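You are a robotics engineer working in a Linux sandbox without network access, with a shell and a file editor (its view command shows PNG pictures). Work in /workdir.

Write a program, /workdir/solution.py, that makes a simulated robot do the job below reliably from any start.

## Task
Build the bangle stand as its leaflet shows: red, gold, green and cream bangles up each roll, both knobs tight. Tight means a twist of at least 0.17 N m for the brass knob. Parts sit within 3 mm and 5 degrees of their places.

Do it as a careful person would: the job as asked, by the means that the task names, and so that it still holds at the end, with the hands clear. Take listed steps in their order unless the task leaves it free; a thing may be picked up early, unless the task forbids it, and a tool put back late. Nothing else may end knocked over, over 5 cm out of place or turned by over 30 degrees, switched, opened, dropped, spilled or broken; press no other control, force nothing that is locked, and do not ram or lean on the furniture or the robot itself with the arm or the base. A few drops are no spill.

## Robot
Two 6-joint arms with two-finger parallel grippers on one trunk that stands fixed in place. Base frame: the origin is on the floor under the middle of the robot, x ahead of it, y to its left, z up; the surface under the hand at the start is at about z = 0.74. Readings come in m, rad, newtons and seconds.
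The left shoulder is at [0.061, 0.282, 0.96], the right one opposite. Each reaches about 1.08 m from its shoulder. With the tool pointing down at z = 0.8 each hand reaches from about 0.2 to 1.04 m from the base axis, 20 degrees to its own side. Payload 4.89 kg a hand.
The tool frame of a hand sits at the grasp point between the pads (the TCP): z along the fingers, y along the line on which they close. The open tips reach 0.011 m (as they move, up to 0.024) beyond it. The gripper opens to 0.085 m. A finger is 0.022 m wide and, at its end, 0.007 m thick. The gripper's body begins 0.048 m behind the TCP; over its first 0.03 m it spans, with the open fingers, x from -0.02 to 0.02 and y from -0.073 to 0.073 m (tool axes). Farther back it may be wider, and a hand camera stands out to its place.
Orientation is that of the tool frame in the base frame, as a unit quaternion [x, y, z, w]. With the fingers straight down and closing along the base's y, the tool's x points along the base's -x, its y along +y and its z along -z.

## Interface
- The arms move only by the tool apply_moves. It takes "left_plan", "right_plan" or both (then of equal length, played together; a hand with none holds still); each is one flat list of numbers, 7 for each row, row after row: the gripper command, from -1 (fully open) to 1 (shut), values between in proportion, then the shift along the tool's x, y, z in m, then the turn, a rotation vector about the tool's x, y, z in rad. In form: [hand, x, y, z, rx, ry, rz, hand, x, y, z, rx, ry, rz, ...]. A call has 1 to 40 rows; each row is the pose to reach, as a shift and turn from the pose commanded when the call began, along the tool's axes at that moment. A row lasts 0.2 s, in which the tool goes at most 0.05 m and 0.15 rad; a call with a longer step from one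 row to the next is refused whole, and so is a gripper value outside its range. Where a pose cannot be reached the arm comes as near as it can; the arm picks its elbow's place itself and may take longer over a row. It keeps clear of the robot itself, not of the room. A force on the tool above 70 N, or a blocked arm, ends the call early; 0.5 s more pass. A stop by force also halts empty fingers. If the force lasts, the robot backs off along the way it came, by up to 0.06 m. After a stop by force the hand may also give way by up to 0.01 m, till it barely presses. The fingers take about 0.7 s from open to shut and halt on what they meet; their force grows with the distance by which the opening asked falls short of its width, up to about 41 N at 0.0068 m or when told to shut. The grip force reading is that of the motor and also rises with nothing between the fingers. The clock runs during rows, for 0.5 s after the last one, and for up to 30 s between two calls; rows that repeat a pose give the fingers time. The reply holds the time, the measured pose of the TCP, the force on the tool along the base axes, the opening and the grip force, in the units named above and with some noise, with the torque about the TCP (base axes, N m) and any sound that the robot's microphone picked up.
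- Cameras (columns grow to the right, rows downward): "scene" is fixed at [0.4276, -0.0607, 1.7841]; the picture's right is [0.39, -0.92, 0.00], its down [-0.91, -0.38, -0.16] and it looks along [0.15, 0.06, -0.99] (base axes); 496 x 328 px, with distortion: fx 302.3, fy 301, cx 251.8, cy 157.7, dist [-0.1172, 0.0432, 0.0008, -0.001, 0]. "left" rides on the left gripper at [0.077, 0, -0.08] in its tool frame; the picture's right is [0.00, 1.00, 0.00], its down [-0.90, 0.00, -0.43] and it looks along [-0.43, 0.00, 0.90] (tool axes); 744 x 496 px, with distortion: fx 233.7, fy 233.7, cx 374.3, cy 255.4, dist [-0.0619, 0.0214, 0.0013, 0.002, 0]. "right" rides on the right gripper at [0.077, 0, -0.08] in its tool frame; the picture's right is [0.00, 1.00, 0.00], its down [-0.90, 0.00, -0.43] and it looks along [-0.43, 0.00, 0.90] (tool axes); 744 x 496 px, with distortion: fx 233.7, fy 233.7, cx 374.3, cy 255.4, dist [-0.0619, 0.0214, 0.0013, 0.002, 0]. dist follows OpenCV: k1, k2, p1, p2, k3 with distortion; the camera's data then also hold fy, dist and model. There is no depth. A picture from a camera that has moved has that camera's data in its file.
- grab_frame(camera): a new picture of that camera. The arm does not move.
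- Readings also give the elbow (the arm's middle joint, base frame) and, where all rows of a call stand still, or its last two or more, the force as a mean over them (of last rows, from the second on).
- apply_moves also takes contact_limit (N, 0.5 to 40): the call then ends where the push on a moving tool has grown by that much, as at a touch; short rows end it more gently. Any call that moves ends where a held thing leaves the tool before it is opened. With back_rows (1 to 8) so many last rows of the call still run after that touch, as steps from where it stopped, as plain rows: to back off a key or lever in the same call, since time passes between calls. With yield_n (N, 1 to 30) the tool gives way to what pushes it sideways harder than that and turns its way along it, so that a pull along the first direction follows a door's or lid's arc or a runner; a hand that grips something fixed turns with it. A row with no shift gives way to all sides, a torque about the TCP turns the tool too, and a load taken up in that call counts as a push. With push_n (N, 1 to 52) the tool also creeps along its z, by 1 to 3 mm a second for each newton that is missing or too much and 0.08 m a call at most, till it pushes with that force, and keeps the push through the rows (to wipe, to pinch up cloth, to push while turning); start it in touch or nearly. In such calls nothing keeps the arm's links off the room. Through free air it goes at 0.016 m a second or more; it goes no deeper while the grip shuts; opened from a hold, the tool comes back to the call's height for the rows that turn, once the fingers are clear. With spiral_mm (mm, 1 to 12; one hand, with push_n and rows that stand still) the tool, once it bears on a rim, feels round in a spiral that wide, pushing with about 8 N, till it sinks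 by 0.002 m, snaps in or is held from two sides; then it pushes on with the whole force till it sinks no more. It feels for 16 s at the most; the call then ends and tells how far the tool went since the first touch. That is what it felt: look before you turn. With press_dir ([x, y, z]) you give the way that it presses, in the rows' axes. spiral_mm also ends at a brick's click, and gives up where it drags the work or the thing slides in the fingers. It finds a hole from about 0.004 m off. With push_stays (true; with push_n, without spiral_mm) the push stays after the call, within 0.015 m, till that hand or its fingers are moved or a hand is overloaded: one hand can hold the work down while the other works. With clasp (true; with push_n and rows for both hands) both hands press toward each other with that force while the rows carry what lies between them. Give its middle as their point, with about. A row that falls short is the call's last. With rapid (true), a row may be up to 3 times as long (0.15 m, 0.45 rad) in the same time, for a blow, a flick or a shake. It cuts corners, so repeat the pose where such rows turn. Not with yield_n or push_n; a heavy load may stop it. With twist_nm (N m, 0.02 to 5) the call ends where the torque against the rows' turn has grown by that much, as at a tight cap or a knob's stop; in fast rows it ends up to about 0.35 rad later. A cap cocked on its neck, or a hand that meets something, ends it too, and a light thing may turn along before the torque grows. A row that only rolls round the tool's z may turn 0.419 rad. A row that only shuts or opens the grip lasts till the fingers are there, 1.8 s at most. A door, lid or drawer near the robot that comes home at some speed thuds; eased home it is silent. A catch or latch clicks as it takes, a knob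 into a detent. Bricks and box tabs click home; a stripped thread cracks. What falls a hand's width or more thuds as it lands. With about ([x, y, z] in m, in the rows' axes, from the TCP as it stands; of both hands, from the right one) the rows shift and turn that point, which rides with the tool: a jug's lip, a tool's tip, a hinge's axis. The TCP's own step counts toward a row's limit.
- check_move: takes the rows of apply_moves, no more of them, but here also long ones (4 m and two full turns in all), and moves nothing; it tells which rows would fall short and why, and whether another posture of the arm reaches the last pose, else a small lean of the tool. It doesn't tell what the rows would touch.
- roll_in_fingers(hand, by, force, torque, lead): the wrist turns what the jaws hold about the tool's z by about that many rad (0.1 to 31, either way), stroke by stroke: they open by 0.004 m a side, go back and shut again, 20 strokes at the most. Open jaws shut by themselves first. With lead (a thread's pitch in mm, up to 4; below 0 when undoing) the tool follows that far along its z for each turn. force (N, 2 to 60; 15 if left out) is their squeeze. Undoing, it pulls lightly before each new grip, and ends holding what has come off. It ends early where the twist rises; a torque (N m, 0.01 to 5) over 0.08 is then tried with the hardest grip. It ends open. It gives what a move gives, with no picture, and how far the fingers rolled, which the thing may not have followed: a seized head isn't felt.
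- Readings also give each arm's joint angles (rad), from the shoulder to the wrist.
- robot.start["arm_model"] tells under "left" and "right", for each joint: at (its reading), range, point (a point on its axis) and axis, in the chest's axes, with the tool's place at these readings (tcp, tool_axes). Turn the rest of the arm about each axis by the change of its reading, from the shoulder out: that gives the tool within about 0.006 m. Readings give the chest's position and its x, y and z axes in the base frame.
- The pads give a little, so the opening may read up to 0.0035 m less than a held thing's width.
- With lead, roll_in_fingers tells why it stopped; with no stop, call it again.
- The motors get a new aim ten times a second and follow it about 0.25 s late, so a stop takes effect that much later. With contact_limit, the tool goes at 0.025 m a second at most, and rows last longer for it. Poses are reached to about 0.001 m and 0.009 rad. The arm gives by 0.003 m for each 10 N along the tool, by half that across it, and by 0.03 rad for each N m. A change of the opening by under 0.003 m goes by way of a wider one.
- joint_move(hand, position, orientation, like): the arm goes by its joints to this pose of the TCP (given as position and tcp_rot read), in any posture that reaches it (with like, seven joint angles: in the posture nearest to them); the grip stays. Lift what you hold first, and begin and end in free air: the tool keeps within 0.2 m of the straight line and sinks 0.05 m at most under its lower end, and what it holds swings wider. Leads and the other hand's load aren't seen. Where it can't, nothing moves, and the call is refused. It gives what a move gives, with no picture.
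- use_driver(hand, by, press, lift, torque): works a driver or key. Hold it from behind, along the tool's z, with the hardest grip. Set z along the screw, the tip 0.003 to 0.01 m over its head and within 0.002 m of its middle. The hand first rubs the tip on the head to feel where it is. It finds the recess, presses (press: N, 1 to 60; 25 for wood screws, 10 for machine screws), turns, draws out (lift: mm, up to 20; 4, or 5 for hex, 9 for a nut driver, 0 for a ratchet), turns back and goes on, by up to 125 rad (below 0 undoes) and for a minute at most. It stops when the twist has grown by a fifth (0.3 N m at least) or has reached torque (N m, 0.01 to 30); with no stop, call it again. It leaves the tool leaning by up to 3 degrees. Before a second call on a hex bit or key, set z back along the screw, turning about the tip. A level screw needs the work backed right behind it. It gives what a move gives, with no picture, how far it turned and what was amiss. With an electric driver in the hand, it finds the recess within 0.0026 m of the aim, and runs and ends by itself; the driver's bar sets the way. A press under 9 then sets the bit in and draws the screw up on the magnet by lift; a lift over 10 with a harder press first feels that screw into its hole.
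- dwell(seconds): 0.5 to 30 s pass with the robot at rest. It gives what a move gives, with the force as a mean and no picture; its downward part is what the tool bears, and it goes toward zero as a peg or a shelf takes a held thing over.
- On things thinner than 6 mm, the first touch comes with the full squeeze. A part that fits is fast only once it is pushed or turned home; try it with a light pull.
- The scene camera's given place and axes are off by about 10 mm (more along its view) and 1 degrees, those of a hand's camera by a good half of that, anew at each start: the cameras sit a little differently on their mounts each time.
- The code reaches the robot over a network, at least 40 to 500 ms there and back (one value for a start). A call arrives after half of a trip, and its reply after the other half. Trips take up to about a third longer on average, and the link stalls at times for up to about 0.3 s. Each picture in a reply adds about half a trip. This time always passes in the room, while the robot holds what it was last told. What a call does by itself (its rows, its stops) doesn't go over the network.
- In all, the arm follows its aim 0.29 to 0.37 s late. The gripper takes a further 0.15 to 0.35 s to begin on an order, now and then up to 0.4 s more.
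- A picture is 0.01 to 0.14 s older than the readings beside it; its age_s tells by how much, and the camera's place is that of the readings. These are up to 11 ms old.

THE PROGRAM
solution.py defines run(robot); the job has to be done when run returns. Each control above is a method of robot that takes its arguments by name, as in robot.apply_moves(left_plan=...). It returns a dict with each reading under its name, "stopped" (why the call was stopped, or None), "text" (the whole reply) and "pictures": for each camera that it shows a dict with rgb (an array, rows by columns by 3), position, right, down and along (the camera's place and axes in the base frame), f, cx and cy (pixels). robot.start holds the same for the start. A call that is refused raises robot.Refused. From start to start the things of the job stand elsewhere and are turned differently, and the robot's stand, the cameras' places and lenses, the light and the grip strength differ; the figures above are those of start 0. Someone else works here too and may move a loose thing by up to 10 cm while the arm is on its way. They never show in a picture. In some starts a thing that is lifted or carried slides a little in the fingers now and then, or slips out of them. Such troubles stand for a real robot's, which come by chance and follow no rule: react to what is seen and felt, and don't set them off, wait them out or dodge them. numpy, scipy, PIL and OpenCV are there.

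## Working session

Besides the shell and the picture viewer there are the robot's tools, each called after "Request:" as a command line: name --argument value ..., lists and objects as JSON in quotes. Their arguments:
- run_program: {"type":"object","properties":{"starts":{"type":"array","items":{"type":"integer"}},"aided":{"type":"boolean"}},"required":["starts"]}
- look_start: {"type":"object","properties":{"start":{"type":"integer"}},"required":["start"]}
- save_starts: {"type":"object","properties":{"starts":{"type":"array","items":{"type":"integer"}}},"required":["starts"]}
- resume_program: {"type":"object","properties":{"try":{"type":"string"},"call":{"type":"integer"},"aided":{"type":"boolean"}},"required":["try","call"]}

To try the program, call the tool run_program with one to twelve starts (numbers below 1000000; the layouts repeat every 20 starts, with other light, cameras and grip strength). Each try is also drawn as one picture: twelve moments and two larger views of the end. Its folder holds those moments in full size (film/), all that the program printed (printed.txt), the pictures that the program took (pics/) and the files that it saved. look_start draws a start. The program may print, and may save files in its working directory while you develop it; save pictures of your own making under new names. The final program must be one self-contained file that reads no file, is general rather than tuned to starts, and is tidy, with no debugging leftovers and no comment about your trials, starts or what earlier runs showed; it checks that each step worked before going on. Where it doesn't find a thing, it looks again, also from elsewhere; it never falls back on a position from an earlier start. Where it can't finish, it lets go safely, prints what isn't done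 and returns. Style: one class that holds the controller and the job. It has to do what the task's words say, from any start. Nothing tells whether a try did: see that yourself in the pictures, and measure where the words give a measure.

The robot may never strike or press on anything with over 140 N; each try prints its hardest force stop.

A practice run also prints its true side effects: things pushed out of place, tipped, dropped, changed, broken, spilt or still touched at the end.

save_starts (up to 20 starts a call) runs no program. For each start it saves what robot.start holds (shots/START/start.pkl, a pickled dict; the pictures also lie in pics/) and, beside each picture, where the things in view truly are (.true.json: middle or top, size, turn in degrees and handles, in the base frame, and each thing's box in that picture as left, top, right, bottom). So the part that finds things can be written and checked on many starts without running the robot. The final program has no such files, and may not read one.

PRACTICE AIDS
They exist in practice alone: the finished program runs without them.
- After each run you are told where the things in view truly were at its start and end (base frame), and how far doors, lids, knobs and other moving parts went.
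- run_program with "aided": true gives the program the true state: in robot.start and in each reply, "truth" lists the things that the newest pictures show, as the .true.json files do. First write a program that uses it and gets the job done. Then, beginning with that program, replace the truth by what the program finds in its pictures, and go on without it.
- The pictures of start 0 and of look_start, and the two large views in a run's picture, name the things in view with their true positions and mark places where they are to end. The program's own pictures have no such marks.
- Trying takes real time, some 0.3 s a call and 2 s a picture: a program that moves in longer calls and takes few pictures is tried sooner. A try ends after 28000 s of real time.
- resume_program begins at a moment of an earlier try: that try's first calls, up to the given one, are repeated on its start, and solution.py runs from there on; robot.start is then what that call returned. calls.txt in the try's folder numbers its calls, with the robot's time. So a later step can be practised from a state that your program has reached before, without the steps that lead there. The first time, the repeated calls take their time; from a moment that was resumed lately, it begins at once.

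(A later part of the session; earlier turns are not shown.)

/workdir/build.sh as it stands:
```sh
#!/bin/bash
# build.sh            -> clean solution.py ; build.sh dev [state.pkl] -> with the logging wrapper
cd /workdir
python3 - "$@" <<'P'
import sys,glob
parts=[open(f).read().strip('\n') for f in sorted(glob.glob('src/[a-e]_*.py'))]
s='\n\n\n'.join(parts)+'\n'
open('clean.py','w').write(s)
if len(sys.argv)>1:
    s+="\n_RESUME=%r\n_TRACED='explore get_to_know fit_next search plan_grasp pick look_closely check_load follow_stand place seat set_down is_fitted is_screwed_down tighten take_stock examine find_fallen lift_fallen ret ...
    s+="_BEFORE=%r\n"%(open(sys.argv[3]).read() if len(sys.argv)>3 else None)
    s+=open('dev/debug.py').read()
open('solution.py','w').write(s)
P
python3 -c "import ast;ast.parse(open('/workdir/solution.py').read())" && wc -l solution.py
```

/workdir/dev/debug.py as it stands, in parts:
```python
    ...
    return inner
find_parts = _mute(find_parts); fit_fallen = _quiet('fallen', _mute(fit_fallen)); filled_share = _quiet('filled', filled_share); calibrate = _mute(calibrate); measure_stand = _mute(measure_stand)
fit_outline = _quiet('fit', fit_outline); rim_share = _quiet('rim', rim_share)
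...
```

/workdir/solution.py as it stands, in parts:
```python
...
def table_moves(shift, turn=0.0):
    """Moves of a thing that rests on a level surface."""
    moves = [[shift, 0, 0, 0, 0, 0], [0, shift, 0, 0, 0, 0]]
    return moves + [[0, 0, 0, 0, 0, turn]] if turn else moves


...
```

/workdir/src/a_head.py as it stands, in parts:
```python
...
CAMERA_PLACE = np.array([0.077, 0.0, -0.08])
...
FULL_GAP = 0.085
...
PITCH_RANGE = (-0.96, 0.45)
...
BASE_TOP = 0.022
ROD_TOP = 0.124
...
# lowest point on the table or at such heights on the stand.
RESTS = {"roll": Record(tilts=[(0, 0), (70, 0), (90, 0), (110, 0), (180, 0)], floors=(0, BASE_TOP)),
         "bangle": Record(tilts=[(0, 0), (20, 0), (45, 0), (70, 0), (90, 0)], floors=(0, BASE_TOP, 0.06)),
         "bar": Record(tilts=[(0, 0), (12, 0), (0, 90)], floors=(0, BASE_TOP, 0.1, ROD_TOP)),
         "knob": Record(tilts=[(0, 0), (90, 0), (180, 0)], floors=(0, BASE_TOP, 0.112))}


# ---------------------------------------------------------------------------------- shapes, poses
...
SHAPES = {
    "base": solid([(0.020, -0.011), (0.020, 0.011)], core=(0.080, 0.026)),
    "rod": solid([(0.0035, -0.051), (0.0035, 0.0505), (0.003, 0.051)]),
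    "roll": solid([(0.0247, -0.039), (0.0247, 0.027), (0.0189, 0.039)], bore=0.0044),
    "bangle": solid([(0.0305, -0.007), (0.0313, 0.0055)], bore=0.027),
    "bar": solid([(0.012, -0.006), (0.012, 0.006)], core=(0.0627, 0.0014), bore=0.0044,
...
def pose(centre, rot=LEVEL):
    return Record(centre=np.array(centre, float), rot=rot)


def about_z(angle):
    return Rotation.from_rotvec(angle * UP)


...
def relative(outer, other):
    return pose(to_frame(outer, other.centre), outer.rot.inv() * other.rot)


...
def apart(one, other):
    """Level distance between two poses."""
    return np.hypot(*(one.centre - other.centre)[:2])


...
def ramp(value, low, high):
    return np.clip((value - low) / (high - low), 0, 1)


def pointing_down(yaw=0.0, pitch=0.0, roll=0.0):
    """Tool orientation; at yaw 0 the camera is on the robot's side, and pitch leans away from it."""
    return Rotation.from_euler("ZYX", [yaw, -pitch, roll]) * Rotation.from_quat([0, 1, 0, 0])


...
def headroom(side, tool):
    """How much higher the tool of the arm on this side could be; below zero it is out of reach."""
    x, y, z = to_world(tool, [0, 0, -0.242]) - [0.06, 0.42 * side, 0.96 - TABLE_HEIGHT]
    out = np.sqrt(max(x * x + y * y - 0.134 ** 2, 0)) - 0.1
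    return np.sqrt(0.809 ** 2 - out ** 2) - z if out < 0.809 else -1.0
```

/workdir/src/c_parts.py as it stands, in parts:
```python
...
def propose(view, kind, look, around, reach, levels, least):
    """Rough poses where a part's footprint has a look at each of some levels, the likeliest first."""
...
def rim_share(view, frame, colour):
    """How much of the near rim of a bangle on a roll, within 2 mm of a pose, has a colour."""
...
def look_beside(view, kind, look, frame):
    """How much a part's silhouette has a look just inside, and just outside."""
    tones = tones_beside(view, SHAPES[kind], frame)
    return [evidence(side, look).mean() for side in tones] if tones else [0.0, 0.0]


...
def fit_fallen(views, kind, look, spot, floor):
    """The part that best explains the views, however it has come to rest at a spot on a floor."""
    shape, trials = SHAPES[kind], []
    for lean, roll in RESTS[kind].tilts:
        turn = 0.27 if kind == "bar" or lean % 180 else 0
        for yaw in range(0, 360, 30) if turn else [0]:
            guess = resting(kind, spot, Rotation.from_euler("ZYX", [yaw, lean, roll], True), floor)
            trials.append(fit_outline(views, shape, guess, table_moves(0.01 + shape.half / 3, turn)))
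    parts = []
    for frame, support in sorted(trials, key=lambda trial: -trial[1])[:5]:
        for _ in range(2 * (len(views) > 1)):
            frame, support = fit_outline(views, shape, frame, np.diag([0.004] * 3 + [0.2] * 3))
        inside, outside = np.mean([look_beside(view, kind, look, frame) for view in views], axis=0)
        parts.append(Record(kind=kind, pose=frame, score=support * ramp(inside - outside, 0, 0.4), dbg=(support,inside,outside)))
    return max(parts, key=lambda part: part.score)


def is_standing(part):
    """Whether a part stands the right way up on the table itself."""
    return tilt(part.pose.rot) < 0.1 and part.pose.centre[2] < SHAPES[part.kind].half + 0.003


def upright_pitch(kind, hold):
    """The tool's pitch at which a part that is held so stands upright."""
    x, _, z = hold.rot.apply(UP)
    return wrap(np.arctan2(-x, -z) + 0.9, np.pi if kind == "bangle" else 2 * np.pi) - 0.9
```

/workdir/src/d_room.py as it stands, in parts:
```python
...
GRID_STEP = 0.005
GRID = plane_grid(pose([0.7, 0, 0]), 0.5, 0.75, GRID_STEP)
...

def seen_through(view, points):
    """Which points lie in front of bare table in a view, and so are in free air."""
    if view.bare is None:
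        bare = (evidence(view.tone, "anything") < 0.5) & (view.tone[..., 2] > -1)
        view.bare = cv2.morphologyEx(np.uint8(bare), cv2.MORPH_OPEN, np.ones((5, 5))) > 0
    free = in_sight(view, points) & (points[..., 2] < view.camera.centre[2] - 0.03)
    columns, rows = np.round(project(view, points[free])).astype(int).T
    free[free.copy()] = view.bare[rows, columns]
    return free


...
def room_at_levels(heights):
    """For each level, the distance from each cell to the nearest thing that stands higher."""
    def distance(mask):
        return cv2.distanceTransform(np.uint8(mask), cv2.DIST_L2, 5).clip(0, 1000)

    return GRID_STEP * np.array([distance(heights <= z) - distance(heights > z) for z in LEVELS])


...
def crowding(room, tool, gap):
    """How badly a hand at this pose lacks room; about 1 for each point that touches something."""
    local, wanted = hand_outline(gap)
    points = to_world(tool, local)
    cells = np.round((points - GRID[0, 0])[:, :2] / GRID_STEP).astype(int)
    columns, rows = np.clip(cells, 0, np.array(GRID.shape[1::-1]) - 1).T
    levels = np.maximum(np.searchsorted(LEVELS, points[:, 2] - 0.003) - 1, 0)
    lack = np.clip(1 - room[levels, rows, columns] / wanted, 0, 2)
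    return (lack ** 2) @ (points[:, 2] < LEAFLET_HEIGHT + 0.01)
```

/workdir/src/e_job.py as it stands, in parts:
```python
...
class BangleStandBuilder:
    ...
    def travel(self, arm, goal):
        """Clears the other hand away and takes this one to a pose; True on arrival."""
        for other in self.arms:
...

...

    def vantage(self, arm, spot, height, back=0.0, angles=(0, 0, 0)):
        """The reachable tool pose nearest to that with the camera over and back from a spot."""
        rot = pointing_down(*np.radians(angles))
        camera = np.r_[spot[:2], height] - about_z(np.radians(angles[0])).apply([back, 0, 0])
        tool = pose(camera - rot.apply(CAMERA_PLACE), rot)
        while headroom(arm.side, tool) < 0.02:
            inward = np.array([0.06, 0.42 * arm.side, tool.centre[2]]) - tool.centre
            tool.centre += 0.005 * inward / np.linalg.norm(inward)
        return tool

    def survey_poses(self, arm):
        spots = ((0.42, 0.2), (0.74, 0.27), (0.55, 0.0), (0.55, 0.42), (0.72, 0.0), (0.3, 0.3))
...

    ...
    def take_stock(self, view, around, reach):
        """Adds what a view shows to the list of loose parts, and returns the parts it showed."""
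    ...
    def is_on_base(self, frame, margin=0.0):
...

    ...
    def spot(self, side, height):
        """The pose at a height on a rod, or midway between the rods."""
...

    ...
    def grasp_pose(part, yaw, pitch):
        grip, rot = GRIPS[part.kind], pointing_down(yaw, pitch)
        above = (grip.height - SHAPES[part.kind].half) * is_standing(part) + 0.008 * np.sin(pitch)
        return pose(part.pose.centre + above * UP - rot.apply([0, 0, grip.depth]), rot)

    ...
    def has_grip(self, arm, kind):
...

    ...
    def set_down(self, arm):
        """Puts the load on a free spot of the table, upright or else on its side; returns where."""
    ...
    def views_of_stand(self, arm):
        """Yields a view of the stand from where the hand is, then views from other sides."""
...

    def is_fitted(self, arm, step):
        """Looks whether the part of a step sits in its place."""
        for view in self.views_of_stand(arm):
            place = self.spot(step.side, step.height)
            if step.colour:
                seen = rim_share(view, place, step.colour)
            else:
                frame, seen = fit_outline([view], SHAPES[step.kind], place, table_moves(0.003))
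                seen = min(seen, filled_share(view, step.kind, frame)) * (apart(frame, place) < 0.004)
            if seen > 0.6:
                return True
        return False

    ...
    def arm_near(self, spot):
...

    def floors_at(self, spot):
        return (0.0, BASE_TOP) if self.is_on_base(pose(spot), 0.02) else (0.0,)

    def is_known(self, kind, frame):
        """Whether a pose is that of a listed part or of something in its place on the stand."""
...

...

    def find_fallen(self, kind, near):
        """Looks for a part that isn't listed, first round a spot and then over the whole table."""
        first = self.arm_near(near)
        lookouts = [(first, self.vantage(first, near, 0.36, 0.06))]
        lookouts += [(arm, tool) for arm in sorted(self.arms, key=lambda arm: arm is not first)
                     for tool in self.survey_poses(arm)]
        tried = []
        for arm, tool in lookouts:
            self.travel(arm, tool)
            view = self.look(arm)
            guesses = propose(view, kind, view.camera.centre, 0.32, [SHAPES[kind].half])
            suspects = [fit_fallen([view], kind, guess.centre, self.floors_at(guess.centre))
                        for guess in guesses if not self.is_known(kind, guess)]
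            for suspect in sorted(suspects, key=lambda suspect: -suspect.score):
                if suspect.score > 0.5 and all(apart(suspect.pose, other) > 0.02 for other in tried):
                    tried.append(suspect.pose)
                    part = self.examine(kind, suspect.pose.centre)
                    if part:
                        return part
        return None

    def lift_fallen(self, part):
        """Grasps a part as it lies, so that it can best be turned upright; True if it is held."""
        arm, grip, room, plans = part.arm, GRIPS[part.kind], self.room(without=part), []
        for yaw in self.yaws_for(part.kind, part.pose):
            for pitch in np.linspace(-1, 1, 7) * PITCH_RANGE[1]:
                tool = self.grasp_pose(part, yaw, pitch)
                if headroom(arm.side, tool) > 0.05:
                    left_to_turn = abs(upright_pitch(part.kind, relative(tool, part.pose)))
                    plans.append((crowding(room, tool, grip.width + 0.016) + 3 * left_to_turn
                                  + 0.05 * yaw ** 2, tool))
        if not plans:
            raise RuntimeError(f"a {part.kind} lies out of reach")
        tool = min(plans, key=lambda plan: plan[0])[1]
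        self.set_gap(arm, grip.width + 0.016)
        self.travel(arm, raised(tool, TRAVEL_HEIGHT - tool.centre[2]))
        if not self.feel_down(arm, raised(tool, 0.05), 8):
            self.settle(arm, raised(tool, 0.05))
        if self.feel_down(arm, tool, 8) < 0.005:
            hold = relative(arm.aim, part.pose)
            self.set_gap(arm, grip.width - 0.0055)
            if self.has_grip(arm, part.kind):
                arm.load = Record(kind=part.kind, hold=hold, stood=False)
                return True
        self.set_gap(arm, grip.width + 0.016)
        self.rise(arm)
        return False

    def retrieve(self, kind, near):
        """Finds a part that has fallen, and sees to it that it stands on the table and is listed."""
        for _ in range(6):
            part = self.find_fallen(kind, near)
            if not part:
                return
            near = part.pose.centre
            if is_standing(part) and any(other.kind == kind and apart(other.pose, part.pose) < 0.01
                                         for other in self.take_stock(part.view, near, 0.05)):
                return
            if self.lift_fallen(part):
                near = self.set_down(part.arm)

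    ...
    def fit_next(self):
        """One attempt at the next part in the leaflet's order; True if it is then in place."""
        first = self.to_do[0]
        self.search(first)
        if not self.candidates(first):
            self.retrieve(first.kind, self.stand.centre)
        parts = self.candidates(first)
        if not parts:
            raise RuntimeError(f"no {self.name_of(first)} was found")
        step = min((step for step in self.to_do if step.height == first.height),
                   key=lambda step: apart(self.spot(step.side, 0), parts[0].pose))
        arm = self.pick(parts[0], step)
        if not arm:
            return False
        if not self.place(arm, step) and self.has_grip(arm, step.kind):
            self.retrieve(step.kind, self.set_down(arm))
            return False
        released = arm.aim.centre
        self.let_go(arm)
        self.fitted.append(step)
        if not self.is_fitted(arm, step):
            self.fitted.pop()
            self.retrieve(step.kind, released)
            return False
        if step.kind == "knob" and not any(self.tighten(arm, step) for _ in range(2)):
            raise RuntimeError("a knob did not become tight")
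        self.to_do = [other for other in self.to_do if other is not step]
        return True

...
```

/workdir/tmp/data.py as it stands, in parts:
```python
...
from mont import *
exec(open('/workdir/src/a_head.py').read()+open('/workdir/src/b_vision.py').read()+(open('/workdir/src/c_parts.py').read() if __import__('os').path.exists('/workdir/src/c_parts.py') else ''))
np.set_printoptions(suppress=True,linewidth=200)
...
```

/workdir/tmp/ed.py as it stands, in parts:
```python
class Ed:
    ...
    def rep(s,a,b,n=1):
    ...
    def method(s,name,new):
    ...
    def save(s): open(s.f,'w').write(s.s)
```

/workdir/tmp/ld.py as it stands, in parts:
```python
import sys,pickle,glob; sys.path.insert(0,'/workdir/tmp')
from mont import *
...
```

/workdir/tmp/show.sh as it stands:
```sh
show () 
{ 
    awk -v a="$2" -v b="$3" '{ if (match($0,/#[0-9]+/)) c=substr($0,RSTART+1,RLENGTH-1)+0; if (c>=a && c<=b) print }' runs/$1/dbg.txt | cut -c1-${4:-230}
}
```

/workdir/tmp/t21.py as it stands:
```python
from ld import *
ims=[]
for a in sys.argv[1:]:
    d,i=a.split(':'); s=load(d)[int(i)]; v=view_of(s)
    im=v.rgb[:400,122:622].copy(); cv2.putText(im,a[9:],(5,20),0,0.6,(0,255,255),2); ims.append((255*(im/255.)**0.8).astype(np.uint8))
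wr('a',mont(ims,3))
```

View /workdir/start0/pics/000_scene.png

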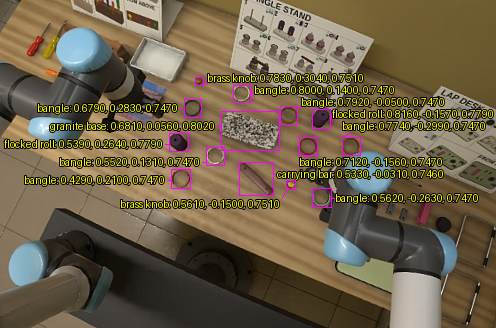

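```bash
cd /workdir; cat > tmp/e1.py <<'EOF'
import sys; sys.path.insert(0,'/workdir/tmp')
from ed import Ed
Ed('a_head.py').rep('''RESTS = {"roll": Record(tilts=[(0, 0), (70, 0), (90, 0), (110, 0), (180, 0)], floors=(0, BASE_TOP)),
         "bangle": Record(tilts=[(0, 0), (20, 0), (45, 0), (70, 0), (90, 0)], floors=(0, BASE_TOP, 0.06)),
         "bar": Record(tilts=[(0, 0), (12, 0), (0, 90)], floors=(0, BASE_TOP, 0.1, ROD_TOP)),
         "knob": Record(tilts=[(0, 0), (90, 0), (180, 0)], floors=(0, BASE_TOP, 0.112))}''',
'''RESTS = {
    "roll": Record(tilts=[(0, 0), (70, 0), (90, 0), (110, 0), (180, 0)], floors=(0, BASE_TOP)),
    "bangle": Record(tilts=[(0, 0), (20, 0), (45, 0), (70, 0), (90, 0)], floors=(0, BASE_TOP)),
    "bar": Record(tilts=[(0, 0), (12, 0), (0, 90)], floors=(0, BASE_TOP, 0.1, ROD_TOP)),
    "knob": Record(tilts=[(0, 0), (90, 0), (180, 0)], floors=(0, BASE_TOP)),
}''').save()
Ed('c_parts.py').rep('''        parts.append(Record(kind=kind, pose=frame, score=support * ramp(inside - outside, 0, 0.4), dbg=(support,inside,outside)))''',
'''        parts.append(Record(kind=kind, pose=frame, score=support * ramp(inside - outside, 0, 0.4)))''').rep(
'SHAPES[part.kind].half + 0.003','SHAPES[part.kind].half + 0.005').save()
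e=Ed('e_job.py')
e.method('vantage','''
    def vantage(self, arm, spot, height, back=0.0, angles=(0, 0, 0)):
        """The free and reachable tool pose nearest to that with the camera back from a spot."""
        rot, room = pointing_down(*np.radians(angles)), room_at_levels(self.leaflets)
        camera = np.r_[spot[:2], height] - about_z(np.radians(angles[0])).apply([back, 0, 0])
        tool = pose(camera - rot.apply(CAMERA_PLACE), rot)
        while headroom(arm.side, tool) < 0.02 or crowding(room, tool, FULL_GAP) > 0:
            inward = np.array([0.06, 0.42 * arm.side, tool.centre[2]]) - tool.centre
            tool.centre += 0.005 * inward / np.linalg.norm(inward)
        return tool
''')
e.rep('''        above = (grip.height - SHAPES[part.kind].half) * is_standing(part) + 0.008 * np.sin(pitch)
''','''        above = (grip.height - SHAPES[part.kind].half) * is_standing(part) + 0.008 * abs(pitch)
''')
e.method('is_fitted','''
    def is_fitted(self, arm, step, proofs=1):
        """Looks whether the part of a step sits in its place, as so many views have to show."""
        for view in self.views_of_stand(arm):
            place = self.spot(step.side, step.height)
            if step.colour:
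                seen = rim_share(view, place, step.colour)
            else:
                frame, seen = fit_outline([view], SHAPES[step.kind], place, table_moves(0.003))
                inside, _ = look_beside(view, step.kind, step.kind, frame)
                seen = min(seen, inside) * (apart(frame, place) < 0.004)
            proofs -= seen > 0.6
            if not proofs:
                return True
        return False
''')
e.method('floors_at','''
    def suspects(self, views, step, around, reach):
        """The unlisted parts for a step that views may show, lying anyhow; the likeliest first."""
        kind, look, found = step.kind, step.colour or step.kind, []
        for floor in RESTS[kind].floors:
            middle = [floor + SHAPES[kind].half]
            guesses = [guess for guess in propose(views[0], kind, look, around, reach, middle, 0.12)
                       if (floor == 0 or self.is_on_base(guess, 0.02))
                       and self.leaflets[cells_of(guess.centre)] < 0.02
                       and not self.is_known(kind, guess)]
            found += [fit_fallen(views, kind, look, guess.centre, floor) for guess in guesses[:3]]
        return sorted((part for part in found if not self.is_known(kind, part.pose)),
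                      key=lambda part: -part.score)
''')
e.method('examine','''
    def examine(self, step, spot):
        """Looks at a spot from three sides; returns the part that lies there, or None."""
        arm, views = self.arm_near(spot), []
        for yaw in (-65, 0, 65):
            self.travel(arm, self.vantage(arm, spot, 0.26, 0.11, (yaw, 0, 0)))
            views.insert(0 if yaw == 0 else len(views), self.look(arm))
        for part in self.suspects(views, step, spot, 0.05):
            if part.score > 0.7:
                return Record(**vars(part), arm=arm, view=views[0])
        return None
''')
e.method('find_fallen','''
    def find_fallen(self, step, near):
        """Looks for a part that isn't listed, first round a spot and then over the whole table."""
        first = self.arm_near(near)
        lookouts = [(first, self.vantage(first, near, 0.36, 0.06))]
        lookouts += [(arm, tool) for arm in sorted(self.arms, key=lambda arm: arm is not first)
                     for tool in self.survey_poses(arm)]
        tried = []
        for arm, tool in lookouts:
            self.travel(arm, tool)
            view = self.look(arm)
            for suspect in self.suspects([view], step, view.camera.centre, 0.32):
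                if suspect.score > 0.5 and all(apart(suspect.pose, spot) > 0.02 for spot in tried):
                    tried.append(suspect.pose)
                    part = self.examine(step, suspect.pose.centre)
                    if part:
                        return part
        return None
''')
e.rep('''                    left_to_turn = abs(upright_pitch(part.kind, relative(tool, part.pose)))
                    plans.append((crowding(room, tool, grip.width + 0.016) + 3 * left_to_turn
                                  + 0.05 * yaw ** 2, tool))
''','''                    upright = upright_pitch(part.kind, relative(tool, part.pose))
                    plans.append((crowding(room, tool, grip.width + 0.016)
                                  + 3 * abs(upright - np.clip(upright, *PITCH_RANGE))
                                  + 0.5 * abs(pitch) + 0.05 * yaw ** 2, tool))
''')
e.method('retrieve','''
    def retrieve(self, step, near):
        """Finds a part that has fallen, and sees to it that it stands on the table and is listed."""
        for _ in range(6):
            part = self.find_fallen(step, near)
            if not part:
                return
            near = part.pose.centre
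            if is_standing(part):
                self.take_stock(part.view, near, 0.05)
                if self.is_known(part.kind, part.pose):
                    return
            if self.lift_fallen(part):
                near = self.set_down(part.arm)
''')
e.rep('self.retrieve(first.kind, self.stand.centre)','self.retrieve(first, self.stand.centre)')
e.rep('''        if not self.place(arm, step) and self.has_grip(arm, step.kind):
            self.retrieve(step.kind, self.set_down(arm))
            return False
''','''        seated = self.place(arm, step)
        if not seated and self.has_grip(arm, step.kind):
            self.retrieve(step, self.set_down(arm))
            return False
''')
e.rep('''        if not self.is_fitted(arm, step):
            self.fitted.pop()
            self.retrieve(step.kind, released)''','''        if not self.is_fitted(arm, step, proofs=1 if seated else 3):
            self.fitted.pop()
            self.retrieve(step, released)''')
e.save()
d=Ed('d_room.py')
d.rep('''def seen_through(view, points):''','''def cells_of(points):
    """The rows and columns of the grid over which points lie."""
    cells = np.round((points - GRID[0, 0])[..., 1::-1] / GRID_STEP).astype(int)
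    return tuple(np.clip(cells, 0, np.array(GRID.shape[:2]) - 1).T)


def seen_through(view, points):''')
d.rep('''    cells = np.round((points - GRID[0, 0])[:, :2] / GRID_STEP).astype(int)
    columns, rows = np.clip(cells, 0, np.array(GRID.shape[1::-1]) - 1).T
''','''    rows, columns = cells_of(points)
''').save()
EOF
python3 tmp/e1.py && sed -i "s/filled_share = _quiet('filled', filled_share)/look_beside = _quiet('beside', look_beside)/" dev/debug.py && sed -i 's/examine find_fallen/suspects examine find_fallen/' build.sh && ./build.sh && python3 -c "
import solution as s, numpy as np
print(s.cells_of(np.array([0.7,0.1,0])), s.GRID[s.cells_of(np.array([0.7,0.1,0]))], s.cells_of(np.array([[0.7,0.1,0],[5,5,0]])))"; python3 -m pyflakes solution.py 2>&1 | head
```

```text
1510 solution.py
(np.int64(170), np.int64(100)) [0.7 0.1 0. ] (array([170, 300]), array([100, 200]))
python3.13: No module named pyflakes
```

```bash
cd /workdir; ./build.sh dev
```

```text
1624 solution.py
```

Request:
run_program --starts '[10,11,13]' --aided true

```text
start 10: the program ran to its end; ended at 1153 s after 533 calls; force stops 0; side effects: none; picture: runs/028_start10/film.png
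truly, at the start (base frame, m): granite base middle [0.687, 0.024, 0.802], turned -93.0 degrees; bangle middle [0.629, 0.241, 0.747], turned -145.0 degrees; bangle middle [0.69, -0.141, 0.747], turned 178.0 degrees; bangle middle [0.677, -0.245, 0.747], turned 47.0 degrees; bangle middle [0.462, 0.092, 0.747], turned 118.0 degrees; bangle middle [0.513, 0.234, 0.747], turned -144.0 degrees; bangle middle [0.806, -0.1, 0.747], turned 9.0 degrees; bangle middle [0.57, -0.197, 0.747], turned 49.0 degrees; bangle middle [0.76, 0.273, 0.747], turned 138.0 degrees; flocked roll middle [0.807, 0.179, 0.779], turned 13.0 degrees; flocked roll middle [0.6, -0.385, 0.779], turned 128.0 degrees; carrying bar middle [0.594, 0.013, 0.746], turned -92.0 degrees; brass knob middle [0.847, 0.302, 0.751], turned -167.0 degrees; brass knob middle [0.911, -0.283, 0.751], turned -51.0 degrees; duster middle [0.633, 0.434, 0.746], its own corners [[0.551, 0.349, 0.744], [0.711, 0.355, 0.741], [0.699, 0.513, 0.743], [0.545, 0.508, 0.741]], 80% lying open; rag tray middle [0.8, 0.43, 0.757], turned -90.0 degrees
truly, at the end (base frame, m): granite base middle [0.686, 0.024, 0.802], turned -94.0 degrees; bangle middle [0.689, 0.076, 0.769], turned -146.0 degrees; bangle middle [0.683, -0.028, 0.769], turned -136.0 degrees; bangle middle [0.683, -0.028, 0.783], turned 52.0 degrees; bangle middle [0.689, 0.075, 0.783], turned 118.0 degrees; bangle middle [0.69, 0.076, 0.797], turned -121.0 degrees; bangle middle [0.683, -0.028, 0.797], turned 37.0 degrees; bangle middle [0.684, -0.028, 0.811], turned 49.0 degrees; bangle middle [0.689, 0.076, 0.811], turned 98.0 degrees; flocked roll middle [0.69, 0.076, 0.801], turned 13.0 degrees; flocked roll middle [0.683, -0.027, 0.801], turned 168.0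 degrees; carrying bar middle [0.687, 0.023, 0.846], turned -94.0 degrees; brass knob middle [0.69, 0.076, 0.863], turned 130.0 degrees; brass knob middle [0.683, -0.028, 0.863], turned -128.0 degrees; desk board middle [0.46, -0.615, 0.755], turned -90.0 degrees; leg clamp middle [0.62, -0.455, 0.744], turned 0.0 degrees
cpu 53 clock 1152.7 left 0

start 11: the program ran to its end; ended at 1835 s after 806 calls; force stops 0; side effects: none; picture: runs/028_start11/film.png
truly, at the start (base frame, m): granite base middle [0.728, -0.002, 0.802], turned 96.0 degrees; bangle middle [0.455, 0.233, 0.747], turned 172.0 degrees; bangle middle [0.604, -0.126, 0.747], turned -102.0 degrees; bangle middle [0.484, -0.262, 0.747], turned 146.0 degrees; bangle middle [0.516, 0.131, 0.747], turned -64.0 degrees; bangle middle [0.612, 0.085, 0.747], turned 170.0 degrees; bangle middle [0.685, -0.289, 0.747], turned 40.0 degrees; bangle middle [0.737, -0.401, 0.747], turned -90.0 degrees; bangle middle [0.765, 0.189, 0.747], turned 83.0 degrees; flocked roll middle [0.607, -0.009, 0.779], turned 157.0 degrees; flocked roll middle [0.794, -0.222, 0.779], turned 7.0 degrees; carrying bar middle [0.484, -0.089, 0.746], turned -138.0 degrees; brass knob middle [0.873, 0.22, 0.751], turned -49.0 degrees; brass knob middle [0.833, -0.344, 0.751], turned 134.0 degrees; leg clamp middle [0.62, -0.505, 0.744], turned 0.0 degrees; clamp screw middle [0.67, -0.505, 0.754], turned 90.0 degrees
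truly, at the end (base frame, m): granite base middle [0.728, -0.002, 0.802], turned 96.0 degrees; bangle middle [0.722, 0.05, 0.769], turned 173.0 degrees; bangle middle [0.732, -0.053, 0.769], turned -104.0 degrees; bangle middle [0.733, -0.054, 0.783], turned 147.0 degrees; bangle middle [0.723, 0.05, 0.783], turned -64.0 degrees; bangle middle [0.723, 0.05, 0.797], turned 170.0 degrees; bangle middle [0.734, -0.053, 0.797], turned 80.0 degrees; bangle middle [0.733, -0.053, 0.811], turned -91.0 degrees; bangle middle [0.722, 0.05, 0.811], turned 82.0 degrees; flocked roll middle [0.723, 0.05, 0.801], turned 154.0 degrees; flocked roll middle [0.734, -0.053, 0.801], turned -1.0 degrees; carrying bar middle [0.728, -0.002, 0.846], turned 95.0 degrees; brass knob middle [0.723, 0.05, 0.863], turned 66.0 degrees; brass knob middle [0.733, -0.053, 0.863], turned 31.0 degrees; leg clamp middle [0.62, -0.505, 0.744], turned 0.0 degrees; desk board middle [0.46, -0.665, 0.755], turned -90.0 degrees
cpu 301 clock 1834.7 left 0

start 13: the program ran to its end; ended at 924 s after 525 calls; force stops 0; side effects: none; picture: runs/028_start13/film.png
truly, at the start (base frame, m): granite base middle [0.578, 0.146, 0.802], turned -88.0 degrees; bangle middle [0.62, 0.357, 0.747], turned 87.0 degrees; bangle middle [0.777, -0.179, 0.747], turned 178.0 degrees; bangle middle [0.51, -0.02, 0.747], turned -153.0 degrees; bangle middle [0.694, 0.203, 0.747], turned 36.0 degrees; bangle middle [0.375, 0.242, 0.747], turned 106.0 degrees; bangle middle [0.664, -0.164, 0.747], turned -163.0 degrees; bangle middle [0.619, -0.045, 0.747], turned 68.0 degrees; bangle middle [0.393, 0.334, 0.747], turned 104.0 degrees; flocked roll middle [0.728, 0.318, 0.779], turned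 170.0 degrees; flocked roll middle [0.528, -0.267, 0.779], turned 12.0 degrees; carrying bar middle [0.422, -0.072, 0.746], turned 103.0 degrees; brass knob middle [0.605, 0.284, 0.751], turned -113.0 degrees; brass knob middle [0.627, -0.248, 0.751], turned 0.0 degrees; bangle leaflet middle [0.873, 0.108, 0.873], turned -91.0 degrees; clamp screw middle [0.57, -0.355, 0.754], turned 90.0 degrees
truly, at the end (base frame, m): granite base middle [0.575, 0.146, 0.802], turned -90.0 degrees; bangle middle [0.576, 0.198, 0.769], turned 84.0 degrees; bangle middle [0.576, 0.094, 0.769], turned 150.0 degrees; bangle middle [0.576, 0.095, 0.783], turned -157.0 degrees; bangle middle [0.575, 0.199, 0.783], turned 75.0 degrees; bangle middle [0.576, 0.197, 0.797], turned 144.0 degrees; bangle middle [0.576, 0.095, 0.797], turned 142.0 degrees; bangle middle [0.576, 0.095, 0.811], turned 64.0 degrees; bangle middle [0.576, 0.198, 0.811], turned 102.0 degrees; flocked roll middle [0.576, 0.198, 0.801], turned 169.0 degrees; flocked roll middle [0.575, 0.094, 0.801], turned 50.0 degrees; carrying bar middle [0.575, 0.146, 0.846], turned 90.0 degrees; brass knob middle [0.575, 0.198, 0.863], turned -150.0 degrees; brass knob middle [0.576, 0.094, 0.863], turned -108.0 degrees; desk board middle [0.36, -0.515, 0.755], turned -90.0 degrees; leg clamp middle [0.52, -0.459, 0.744], turned 0.0 degrees
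cpu 36 clock 924.0 left 0
```

```bash
cd /workdir; python3 tmp/rec.py 028; N=30 python3 tmp/summ.py 028 | cut -c1-200
```

```text
== 028_start10
 #172 gold SLIP p=[675.8, -245.1, 214.7]
     #191 p53 bangle at [673, -246, 7] tilt 3 score 0.81 | true bangle err [-1, -0, 0] tilt 0
== 028_start11
 #51 roll SLIP p=[608.0, -8.3, 213.9]
     #69 p28 roll at [608, -7, 39] tilt 0 score 0.98 | true flocked roll err [0, 0, 0] tilt 0 | #77 p30 pick = None | #80 p31 pick = None
 #112 roll SLIP p=[755.9, -296.2, 183.9]
     #131 p47 roll at [756, -282, 39] tilt 0 score 0.98 | true flocked roll err [0, -0, -0] tilt 0
 #363 bar SLIP p=[483.0, -88.0, 196.9]
     #382 p105 bar at [485, -90, 6] tilt 1 score 1.00 | true carrying bar err [0, -1, 0] tilt 0
     #406 p109 bar at [441, 31, 6] tilt 6 score 0.97 | true carrying bar err [-0, 0, 0] tilt 0 | #428 p113 examine = None | #437 p116 examine = None | #446 p119 examine = None | #455 p122 examine = None | #470 p128 examine = None | #479 p131 examine = None
     #498 p138 bar at [500, 69, 6] tilt 5 score 0.97 | true carrying bar err [0, -1, -0] tilt 0
     #521 p142 bar at [498, 71, 6] tilt 6 score 0.98 | true carrying bar err [0, -0, 0] tilt 0
     #543 p146 bar at [498, 70, 6] tilt 5 score 0.97 | true carrying bar err [-0, 0, -0] tilt 0
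     #566 p150 bar at [577, 170, 7] tilt 3 score 0.99 | true carrying bar err [0, -0, 1] tilt 0 | #582 p151 pick = None | #585 p152 pick = None | #589 p153 pick = None
== 028_start13

== 028_start10
   #172 gold stopped in row 9 (right hand): the held thing left the tool; the commanded pose is now the measured one ['heard: thud']
   #172 gold ['heard: thud']
   #172 gold < place = False
   #181 gold < is_fitted = False
   #191 gold < retrieve = None
   #326 bar spiral first touch: [-0.0008, -0.0012, -0.0003]']
   #326 bar stopped in row 4 (right hand): it sank and bears again, or is held from two sides; the commanded pose is now the measured one ['the right tool went si
   #350 knob spiral first touch: [-0.0007, -0.0008, -0.0004]']
   #350 knob stopped in row 4 (left hand): it sank and bears again, or is held from two sides; the commanded pose is now the measured one ['the left tool went sinc
== 028_start11
   #51 roll stopped in row 8 (right hand): the held thing left the tool; the commanded pose is now the measured one ['heard: thud']
   #51 roll ['heard: thud']
   #51 roll < place = False
   #59 roll < is_fitted = False
   #69 roll < retrieve = None
   #76 roll < look_closely = None
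   #77 roll < pick = None
   #80 roll < pick = None
   #112 roll stopped in row 7 (right hand): the held thing left the tool; the commanded pose is now the measured one
   #112 roll < place = False
   #121 roll < is_fitted = False
   #131 roll < retrieve = None
   #145 roll TRUE-hold [-0.1, 0.4, 5.1] tilt 0.0
   #145 roll hold change [0.0, 0.0, 4.9, 0.0, 0.3, 0.0]
   #168 red TRUE-hold [2.0, -0.4, -0.5] tilt 0.0
   #168 red hold change [1.7, 0.0, -0.5, 0.0, -1.7, 0.0]
   #192 red TRUE-hold [0.6, 0.1, 3.6] tilt 0.0
   #192 red hold change [0.2, 0.0, 3.2, 0.0, -1.0, 0.0]
   #312 cream TRUE-hold [2.1, 0.4, -0.2] tilt 0.0
   #337 cream TRUE-hold [2.0, 0.4, 0.4] tilt 1.0
   #363 bar stopped in row 9 (right hand): the held thing left the tool; the commanded pose is now the measured one
   #363 bar < place = False
   #372 bar < is_fitted = False
   #428 bar < examine = None
   #437 bar < examine = None
   #446 bar < examine = None
   #455 bar < examine = None
   #470 bar < examine = None
   #479 bar < examine = None
   #577 bar < retrieve = None
== 028_start13
   #303 bar TRUE-hold [-0.6, -0.8, 3.2] tilt 0.0
   #303 bar hold change [0.5, 0.0, 2.5, 0.0, 1.0, 0.0]
```

```bash
cd /workdir; source tmp/show.sh; show 028_start11 69 90 210 | grep -v "^ *\. fallen"; echo ...; show 028_start11 380 430 210 | grep -v "apply"
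```

```text
        #69 picture 28
        > suspects [view, view, view] {kind=roll colour=None height=0.061 side=1} [0.608, -0.007, 0.039] 0.05
        < suspects = [{kind=roll pose=P(608.4 -6.9 39.3|1.8 -0.2 -0.0) score=0.9835}, {kind=roll pose=P(608.4 -6.9 39.3|2.8 -0.2 -0.0) score=0.9835}]
      < examine = {kind=roll pose=P(608.4 -6.9 39.3|1.8 -0.2 -0.0) score=0.9835 arm=right view=view}
        EXAM roll at [608.0, -7.0, 39.0] tilt 0 score 0.98 | true flocked roll err [0.0, 0.0, 0.0] tilt 0
    < find_fallen = {kind=roll pose=P(608.4 -6.9 39.3|1.8 -0.2 -0.0) score=0.9835 arm=right view=view}
    > take_stock view [0.608, -0.007, 0.039] 0.05
    < take_stock = [{kind=roll pose=P(608.6 -6.8 39.0|0.0 0.0 0.0) score=0.965 colours=[0.0, 0.0, 0.0, 0.0]}]
  < retrieve = None
< fit_next = False
> fit_next
  > search {kind=roll colour=None height=0.061 side=-1}
  < search = None
  > pick {kind=roll pose=P(794.4 -222.5 39.0|0.0 0.0 0.0) score=0.9967 colours=[0.0, 0.0, 0.0, 0.0]} {kind=roll colour=None height=0.061 side=-1}
    > plan_grasp {kind=roll pose=P(794.4 -222.5 39.0|0.0 0.0 0.0) score=0.9967 colours=[0.0, 0.0, 0.0, 0.0]} {kind=roll colour=None height=0.061 side=-1} [left, right]
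    < plan_grasp = [right, 0, 0]
    #70 t=144.9 apply r n=2  p=[594.0, -37.6, 178.7] F=[-1.0, 0.3, -0.7] T=[0.0, 0.0, 0.03] gap=0.0637 0.0  
    #71 t=146.5 apply r n=4  p=[594.0, -37.3, 215.3] F=[-0.4, 0.1, -0.3] T=[-0.02, -0.01, -0.01] gap=0.0637 0.1  
    #72 t=149.7 apply r n=11  p=[794.0, -221.5, 214.2] F=[1.0, -0.1, 0.6] T=[-0.01, 0.01, 0.0] gap=0.0637 0.0  
    #73 picture 29
    > take_stock view [0.794, -0.222, 0.039] 0.16
    < take_stock = [{kind=roll pose=P(794.5 -222.3 39.0|0.0 0.0 0.0) score=0.9967 colours=[0.0, 0.0, 0.0, 0.0]}, {kind=bangle pose=P(685.4 -288.9 7.0|0.0 0.0 0.0) score=0.7464 colours=[0.0, 0.0, 28.215999603271
    #74 t=155.3 apply r n=11 {'contact_limit': 8} p=[794.5, -222.4, 111.6] F=[0.6, 0.3, -0.2] T=[-0.02, 0.06, -0.01] gap=0.0637 0.0  
    #75 t=156.6 apply r n=2  p=[794.5, -222.4, 111.6] F=[-0.1, 0.7, -0.3] T=[0.01, -0.03, 0.03] gap=0.0637 0.2  
    > look_closely right {kind=roll pose=P(794.5 -222.3 39.0|0.0 0.0 0.0) score=0.9967 colours=[0.0, 0.0, 0.0, 0.0]}
      #76 picture 30
      . fit [P(793.3 -221.9 39.0|0.0 0.0 0.0), 0.0777]
    < look_closely = None
    #77 t=159.0 apply r n=6  p=[794.8, -223.2, 213.5] F=[-1.0, 0.0, 0.3] T=[-0.02, -0.03, 0.0] gap=0.0637 0.0  
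  < pick = None
< fit_next = False
> fit_next
  > search {kind=roll colour=None height=0.061 side=-1}
  < search = None
  > pick {kind=roll pose=P(794.5 -222.3 39.0|0.0 0.0 0.0) score=0.9967 colours=[0.0, 0.0, 0.0, 0.0]} {kind=roll colour=None height=0.061 side=-1}
    > plan_grasp {kind=roll pose=P(794.5 -222.3 39.0|0.0 0.0 0.0) score=0.9967 colours=[0.0, 0.0, 0.0, 0.0]} {kind=roll colour=None height=0.061 side=-1} [left, right]
    < plan_grasp = [right, 0, 0]
    #78 t=160.5 apply r n=3  p=[795.9, -222.8, 215.4] F=[0.1, 0.0, 0.3] T=[0.02, 0.06, 0.02] gap=0.0637 0.0  
    #79 t=162.0 apply r n=3  p=[793.8, -222.7, 214.7] F=[0.1, -0.5, 0.2] T=[0.01, 0.02, 0.03] gap=0.0637 0.1  
    #80 picture 31
    > take_stock view [0.794, -0.222, 0.039] 0.16
    < take_stock = [{kind=roll pose=P(753.4 -296.7 39.0|0.0 0.0 0.0) score=0.9631 colours=[0.0, 0.0, 0.0, 0.0]}, {kind=bangle pose=P(685.5 -289.0 7.0|0.0 0.0 0.0) score=0.7464 colours=[0.0, 0.0, 38.928001403808
  < pick = None
< fit_next = False
> fit_next
  > search {kind=roll colour=None height=0.061 side=-1}
  < search = None
  > pick {kind=roll pose=P(608.6 -6.8 39.0|0.0 0.0 0.0) score=0.965 colours=[0.0, 0.0, 0.0, 0.0]} {kind=roll colour=None height=0.061 side=1}
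    > plan_grasp {kind=roll pose=P(608.6 -6.8 39.0|0.0 0.0 0.0) score=0.965 colours=[0.0, 0.0, 0.0, 0.0]} {kind=roll colour=None height=0.061 side=1} [left, right]
    < plan_grasp = [right, 0, 0]
    #81 t=165.9 apply r n=11  p=[607.0, -4.8, 214.7] F=[-0.1, -1.1, -0.3] T=[0.05, 0.03, 0.05] gap=0.0637 0.1  
    #82 picture 32
    > take_stock view [0.609, -0.007, 0.039] 0.16
    < take_stock = [{kind=roll pose=P(608.7 -7.1 39.0|0.0 0.0 0.0) score=0.965 colours=[0.0, 0.0, 0.0, 0.0]}, {kind=bangle pose=P(604.5 -126.4 7.0|0.0 0.0 0.0) score=0.7496 colours=[36.4900016784668, 0.0, 0.0, 
    #83 t=171.7 apply r n=11 {'contact_limit': 8} p=[609.1, -8.0, 109.5] F=[0.4, 1.1, 0.3] T=[0.02, -0.02, 0.0] gap=0.0637 0.0  
    #84 t=172.9 apply r n=2  p=[609.1, -8.0, 109.6] F=[-0.2, -0.6, -0.1] T=[-0.02, -0.03, 0.0] gap=0.0637 0.1  
    > look_closely right {kind=roll pose=P(608.7 -7.1 39.0|0.0 0.0 0.0) score=0.965 colours=[0.0, 0.0, 0.0, 0.0]}
      #85 picture 33
      . fit [P(608.4 -6.8 39.0|0.0 0.0 0.0), 0.9682]
    < look_closely = view
    #86 t=174.7 apply r n=3  p=[608.7, -6.9, 111.5] F=[0.5, -0.6, 0.4] T=[-0.01, 0.0, -0.04] gap=0.0637 0.0  
    #87 t=177.6 apply r n=5 {'contact_limit': 8} p=[609.0, -7.8, 61.9] F=[0.3, 0.0, 1.2] T=[0.0, -0.01, 0.01] gap=0.0637 0.1  
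    #88 t=180.1 apply r n=2  p=[608.9, -7.8, 62.0] F=[0.4, -0.3, 0.0] T=[-0.01, -0.03, 0.04] gap=0.049 12.6  
    > look_closely right {kind=roll pose=P(608.4 -6.8 39.0|0.0 0.0 0.0) score=0.965 colours=[0.0, 0.0, 0.0, 0.0]}
      #89 picture 34
      . fit [P(608.4 -7.7 39.0|0.0 0.0 0.0), 0.937]
    < look_closely = view
  < pick = right
    hold [ 0.6  0.  23.3] [-0.  -0.1 -0.1]
  > place right {kind=roll colour=None height=0.061 side=1}
    #90 t=182.9 apply r n=8  p=[609.0, -7.7, 215.0] F=[-0.2, 0.5, 0.1] T=[0.0, 0.0, 0.02] gap=0.049 13.0  
...
        #382 picture 105
        > suspects [view, view, view] {kind=bar colour=None height=0.106 side=0} [0.485, -0.089, 0.006] 0.05
          . fallen {kind=bar pose=P(527.7 -52.6 5.9|41.1 0.4 -2.5) score=0.4971}
          . fallen {kind=bar pose=P(446.0 -123.7 6.3|-139.0 0.2 1.0) score=0.4585}
          . fallen {kind=bar pose=P(485.3 -89.6 6.1|-139.1 -0.5 0.9) score=0.9963}
        < suspects = [{kind=bar pose=P(485.3 -89.6 6.1|-139.1 -0.5 0.9) score=0.9963}, {kind=bar pose=P(527.7 -52.6 5.9|41.1 0.4 -2.5) score=0.4971}, {kind=bar pose=P(446.0 -123.7 6.3|-139.0 0.2 1.0) score=0.45
      < examine = {kind=bar pose=P(485.3 -89.6 6.1|-139.1 -0.5 0.9) score=0.9963 arm=right view=view}
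        EXAM bar at [485.0, -90.0, 6.0] tilt 1 score 1.00 | true carrying bar err [0.0, -1.0, 0.0] tilt 0
    < find_fallen = {kind=bar pose=P(485.3 -89.6 6.1|-139.1 -0.5 0.9) score=0.9963 arm=right view=view}
    > take_stock view [0.485, -0.09, 0.006] 0.05
    < take_stock = [{kind=bar pose=P(470.3 -102.9 6.0|41.1 0.0 0.0) score=0.6899 colours=[0.0, 0.0, 0.0, 0.0]}]
    > lift_fallen {kind=bar pose=P(485.3 -89.6 6.1|-139.1 -0.5 0.9) score=0.9963 arm=right view=view}
    < lift_fallen = True
    > set_down right
    < set_down = [0.442, 0.032, 0.006]
    > find_fallen {kind=bar colour=None height=0.106 side=0} [0.442, 0.032, 0.006]
      #398 picture 106
      > suspects [view] {kind=bar colour=None height=0.106 side=0} [0.38, 0.027, 0.353] 0.32
        . fallen {kind=bar pose=P(440.7 31.4 6.0|90.0 0.0 0.0) score=1}
        . fallen {kind=bar pose=P(597.8 327.0 21.4|82.1 12.0 0.0) score=0.5215}
        . fallen {kind=bar pose=P(599.8 345.5 13.4|-90.4 0.0 90.0) score=0.631}
        . fallen {kind=bar pose=P(697.2 3.4 43.4|83.2 12.0 -0.0) score=0.5635}
      < suspects = [{kind=bar pose=P(440.7 31.4 6.0|90.0 0.0 0.0) score=1}, {kind=bar pose=P(599.8 345.5 13.4|-90.4 0.0 90.0) score=0.631}, {kind=bar pose=P(697.2 3.4 43.4|83.2 12.0 -0.0) score=0.5635}, {kind=b
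      > examine {kind=bar colour=None height=0.106 side=0} [0.441, 0.031, 0.006]
        #400 picture 107
        #403 picture 108
        #406 picture 109
        > suspects [view, view, view] {kind=bar colour=None height=0.106 side=0} [0.441, 0.031, 0.006] 0.05
          . fallen {kind=bar pose=P(440.8 62.8 6.2|89.7 0.8 8.2) score=0.5443}
          . fallen {kind=bar pose=P(440.8 31.5 6.0|89.9 0.1 6.2) score=0.9691}
          . fallen {kind=bar pose=P(440.8 13.1 6.2|-90.0 -0.1 -7.8) score=0.6335}
        < suspects = [{kind=bar pose=P(440.8 31.5 6.0|89.9 0.1 6.2) score=0.9691}, {kind=bar pose=P(440.8 13.1 6.2|-90.0 -0.1 -7.8) score=0.6335}, {kind=bar pose=P(440.8 62.8 6.2|89.7 0.8 8.2) score=0.5443}]
      < examine = {kind=bar pose=P(440.8 31.5 6.0|89.9 0.1 6.2) score=0.9691 arm=left view=view}
        EXAM bar at [441.0, 31.0, 6.0] tilt 6 score 0.97 | true carrying bar err [-0.0, 0.0, 0.0] tilt 0
    < find_fallen = {kind=bar pose=P(440.8 31.5 6.0|89.9 0.1 6.2) score=0.9691 arm=left view=view}
    > lift_fallen {kind=bar pose=P(440.8 31.5 6.0|89.9 0.1 6.2) score=0.9691 arm=left view=view}
    < lift_fallen = True
    > set_down left
    < set_down = [0.501, 0.07, 0.006]
    > find_fallen {kind=bar colour=None height=0.106 side=0} [0.501, 0.07, 0.006]
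      #420 picture 110
      > suspects [view] {kind=bar colour=None height=0.106 side=0} [0.442, 0.067, 0.351] 0.32
        . fallen {kind=bar pose=P(499.9 69.6 6.0|89.8 0.0 0.0) score=1}
        . fallen {kind=bar pose=P(607.9 381.4 6.0|-92.3 0.0 0.0) score=0.6973}
        . fallen {kind=bar pose=P(658.2 383.7 13.4|92.3 0.0 90.0) score=0.5819}
        . fallen {kind=bar pose=P(704.1 1.5 35.4|96.0 0.0 90.0) score=0.6582}
      < suspects = [{kind=bar pose=P(499.9 69.6 6.0|89.8 0.0 0.0) score=1}, {kind=bar pose=P(607.9 381.4 6.0|-92.3 0.0 0.0) score=0.6973}, {kind=bar pose=P(704.1 1.5 35.4|96.0 0.0 90.0) score=0.6582}, {kind=bar
      > examine {kind=bar colour=None height=0.106 side=0} [0.5, 0.07, 0.006]
        #422 picture 111
        #425 picture 112
        #428 picture 113
        > suspects [view, view, view] {kind=bar colour=None height=0.106 side=0} [0.5, 0.07, 0.006] 0.05
          . fallen {kind=bar pose=P(500.4 95.8 6.1|-90.2 -0.3 -7.1) score=0.6078}
          . fallen {kind=bar pose=P(500.3 42.1 6.1|90.2 -1.2 8.5) score=0.6165}
          . fallen {kind=bar pose=P(556.1 105.5 5.5|-24.3 0.4 -1.4) score=0.08541}
        < suspects = [{kind=bar pose=P(500.3 42.1 6.1|90.2 -1.2 8.5) score=0.6165}, {kind=bar pose=P(500.4 95.8 6.1|-90.2 -0.3 -7.1) score=0.6078}, {kind=bar pose=P(556.1 105.5 5.5|-24.3 0.4 -1.4) score=0.08541
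      < examine = None
      > examine {kind=bar colour=None height=0.106 side=0} [0.608, 0.381, 0.006]
```

```bash
cd /workdir/tmp; python3 t21.py 028_start11:29 028_start11:30 028_start11:31 028_start11:104 028_start11:108 028_start11:110 028_start11:151 028_start11:152 028_start11:153
```

```text
(no output)
```

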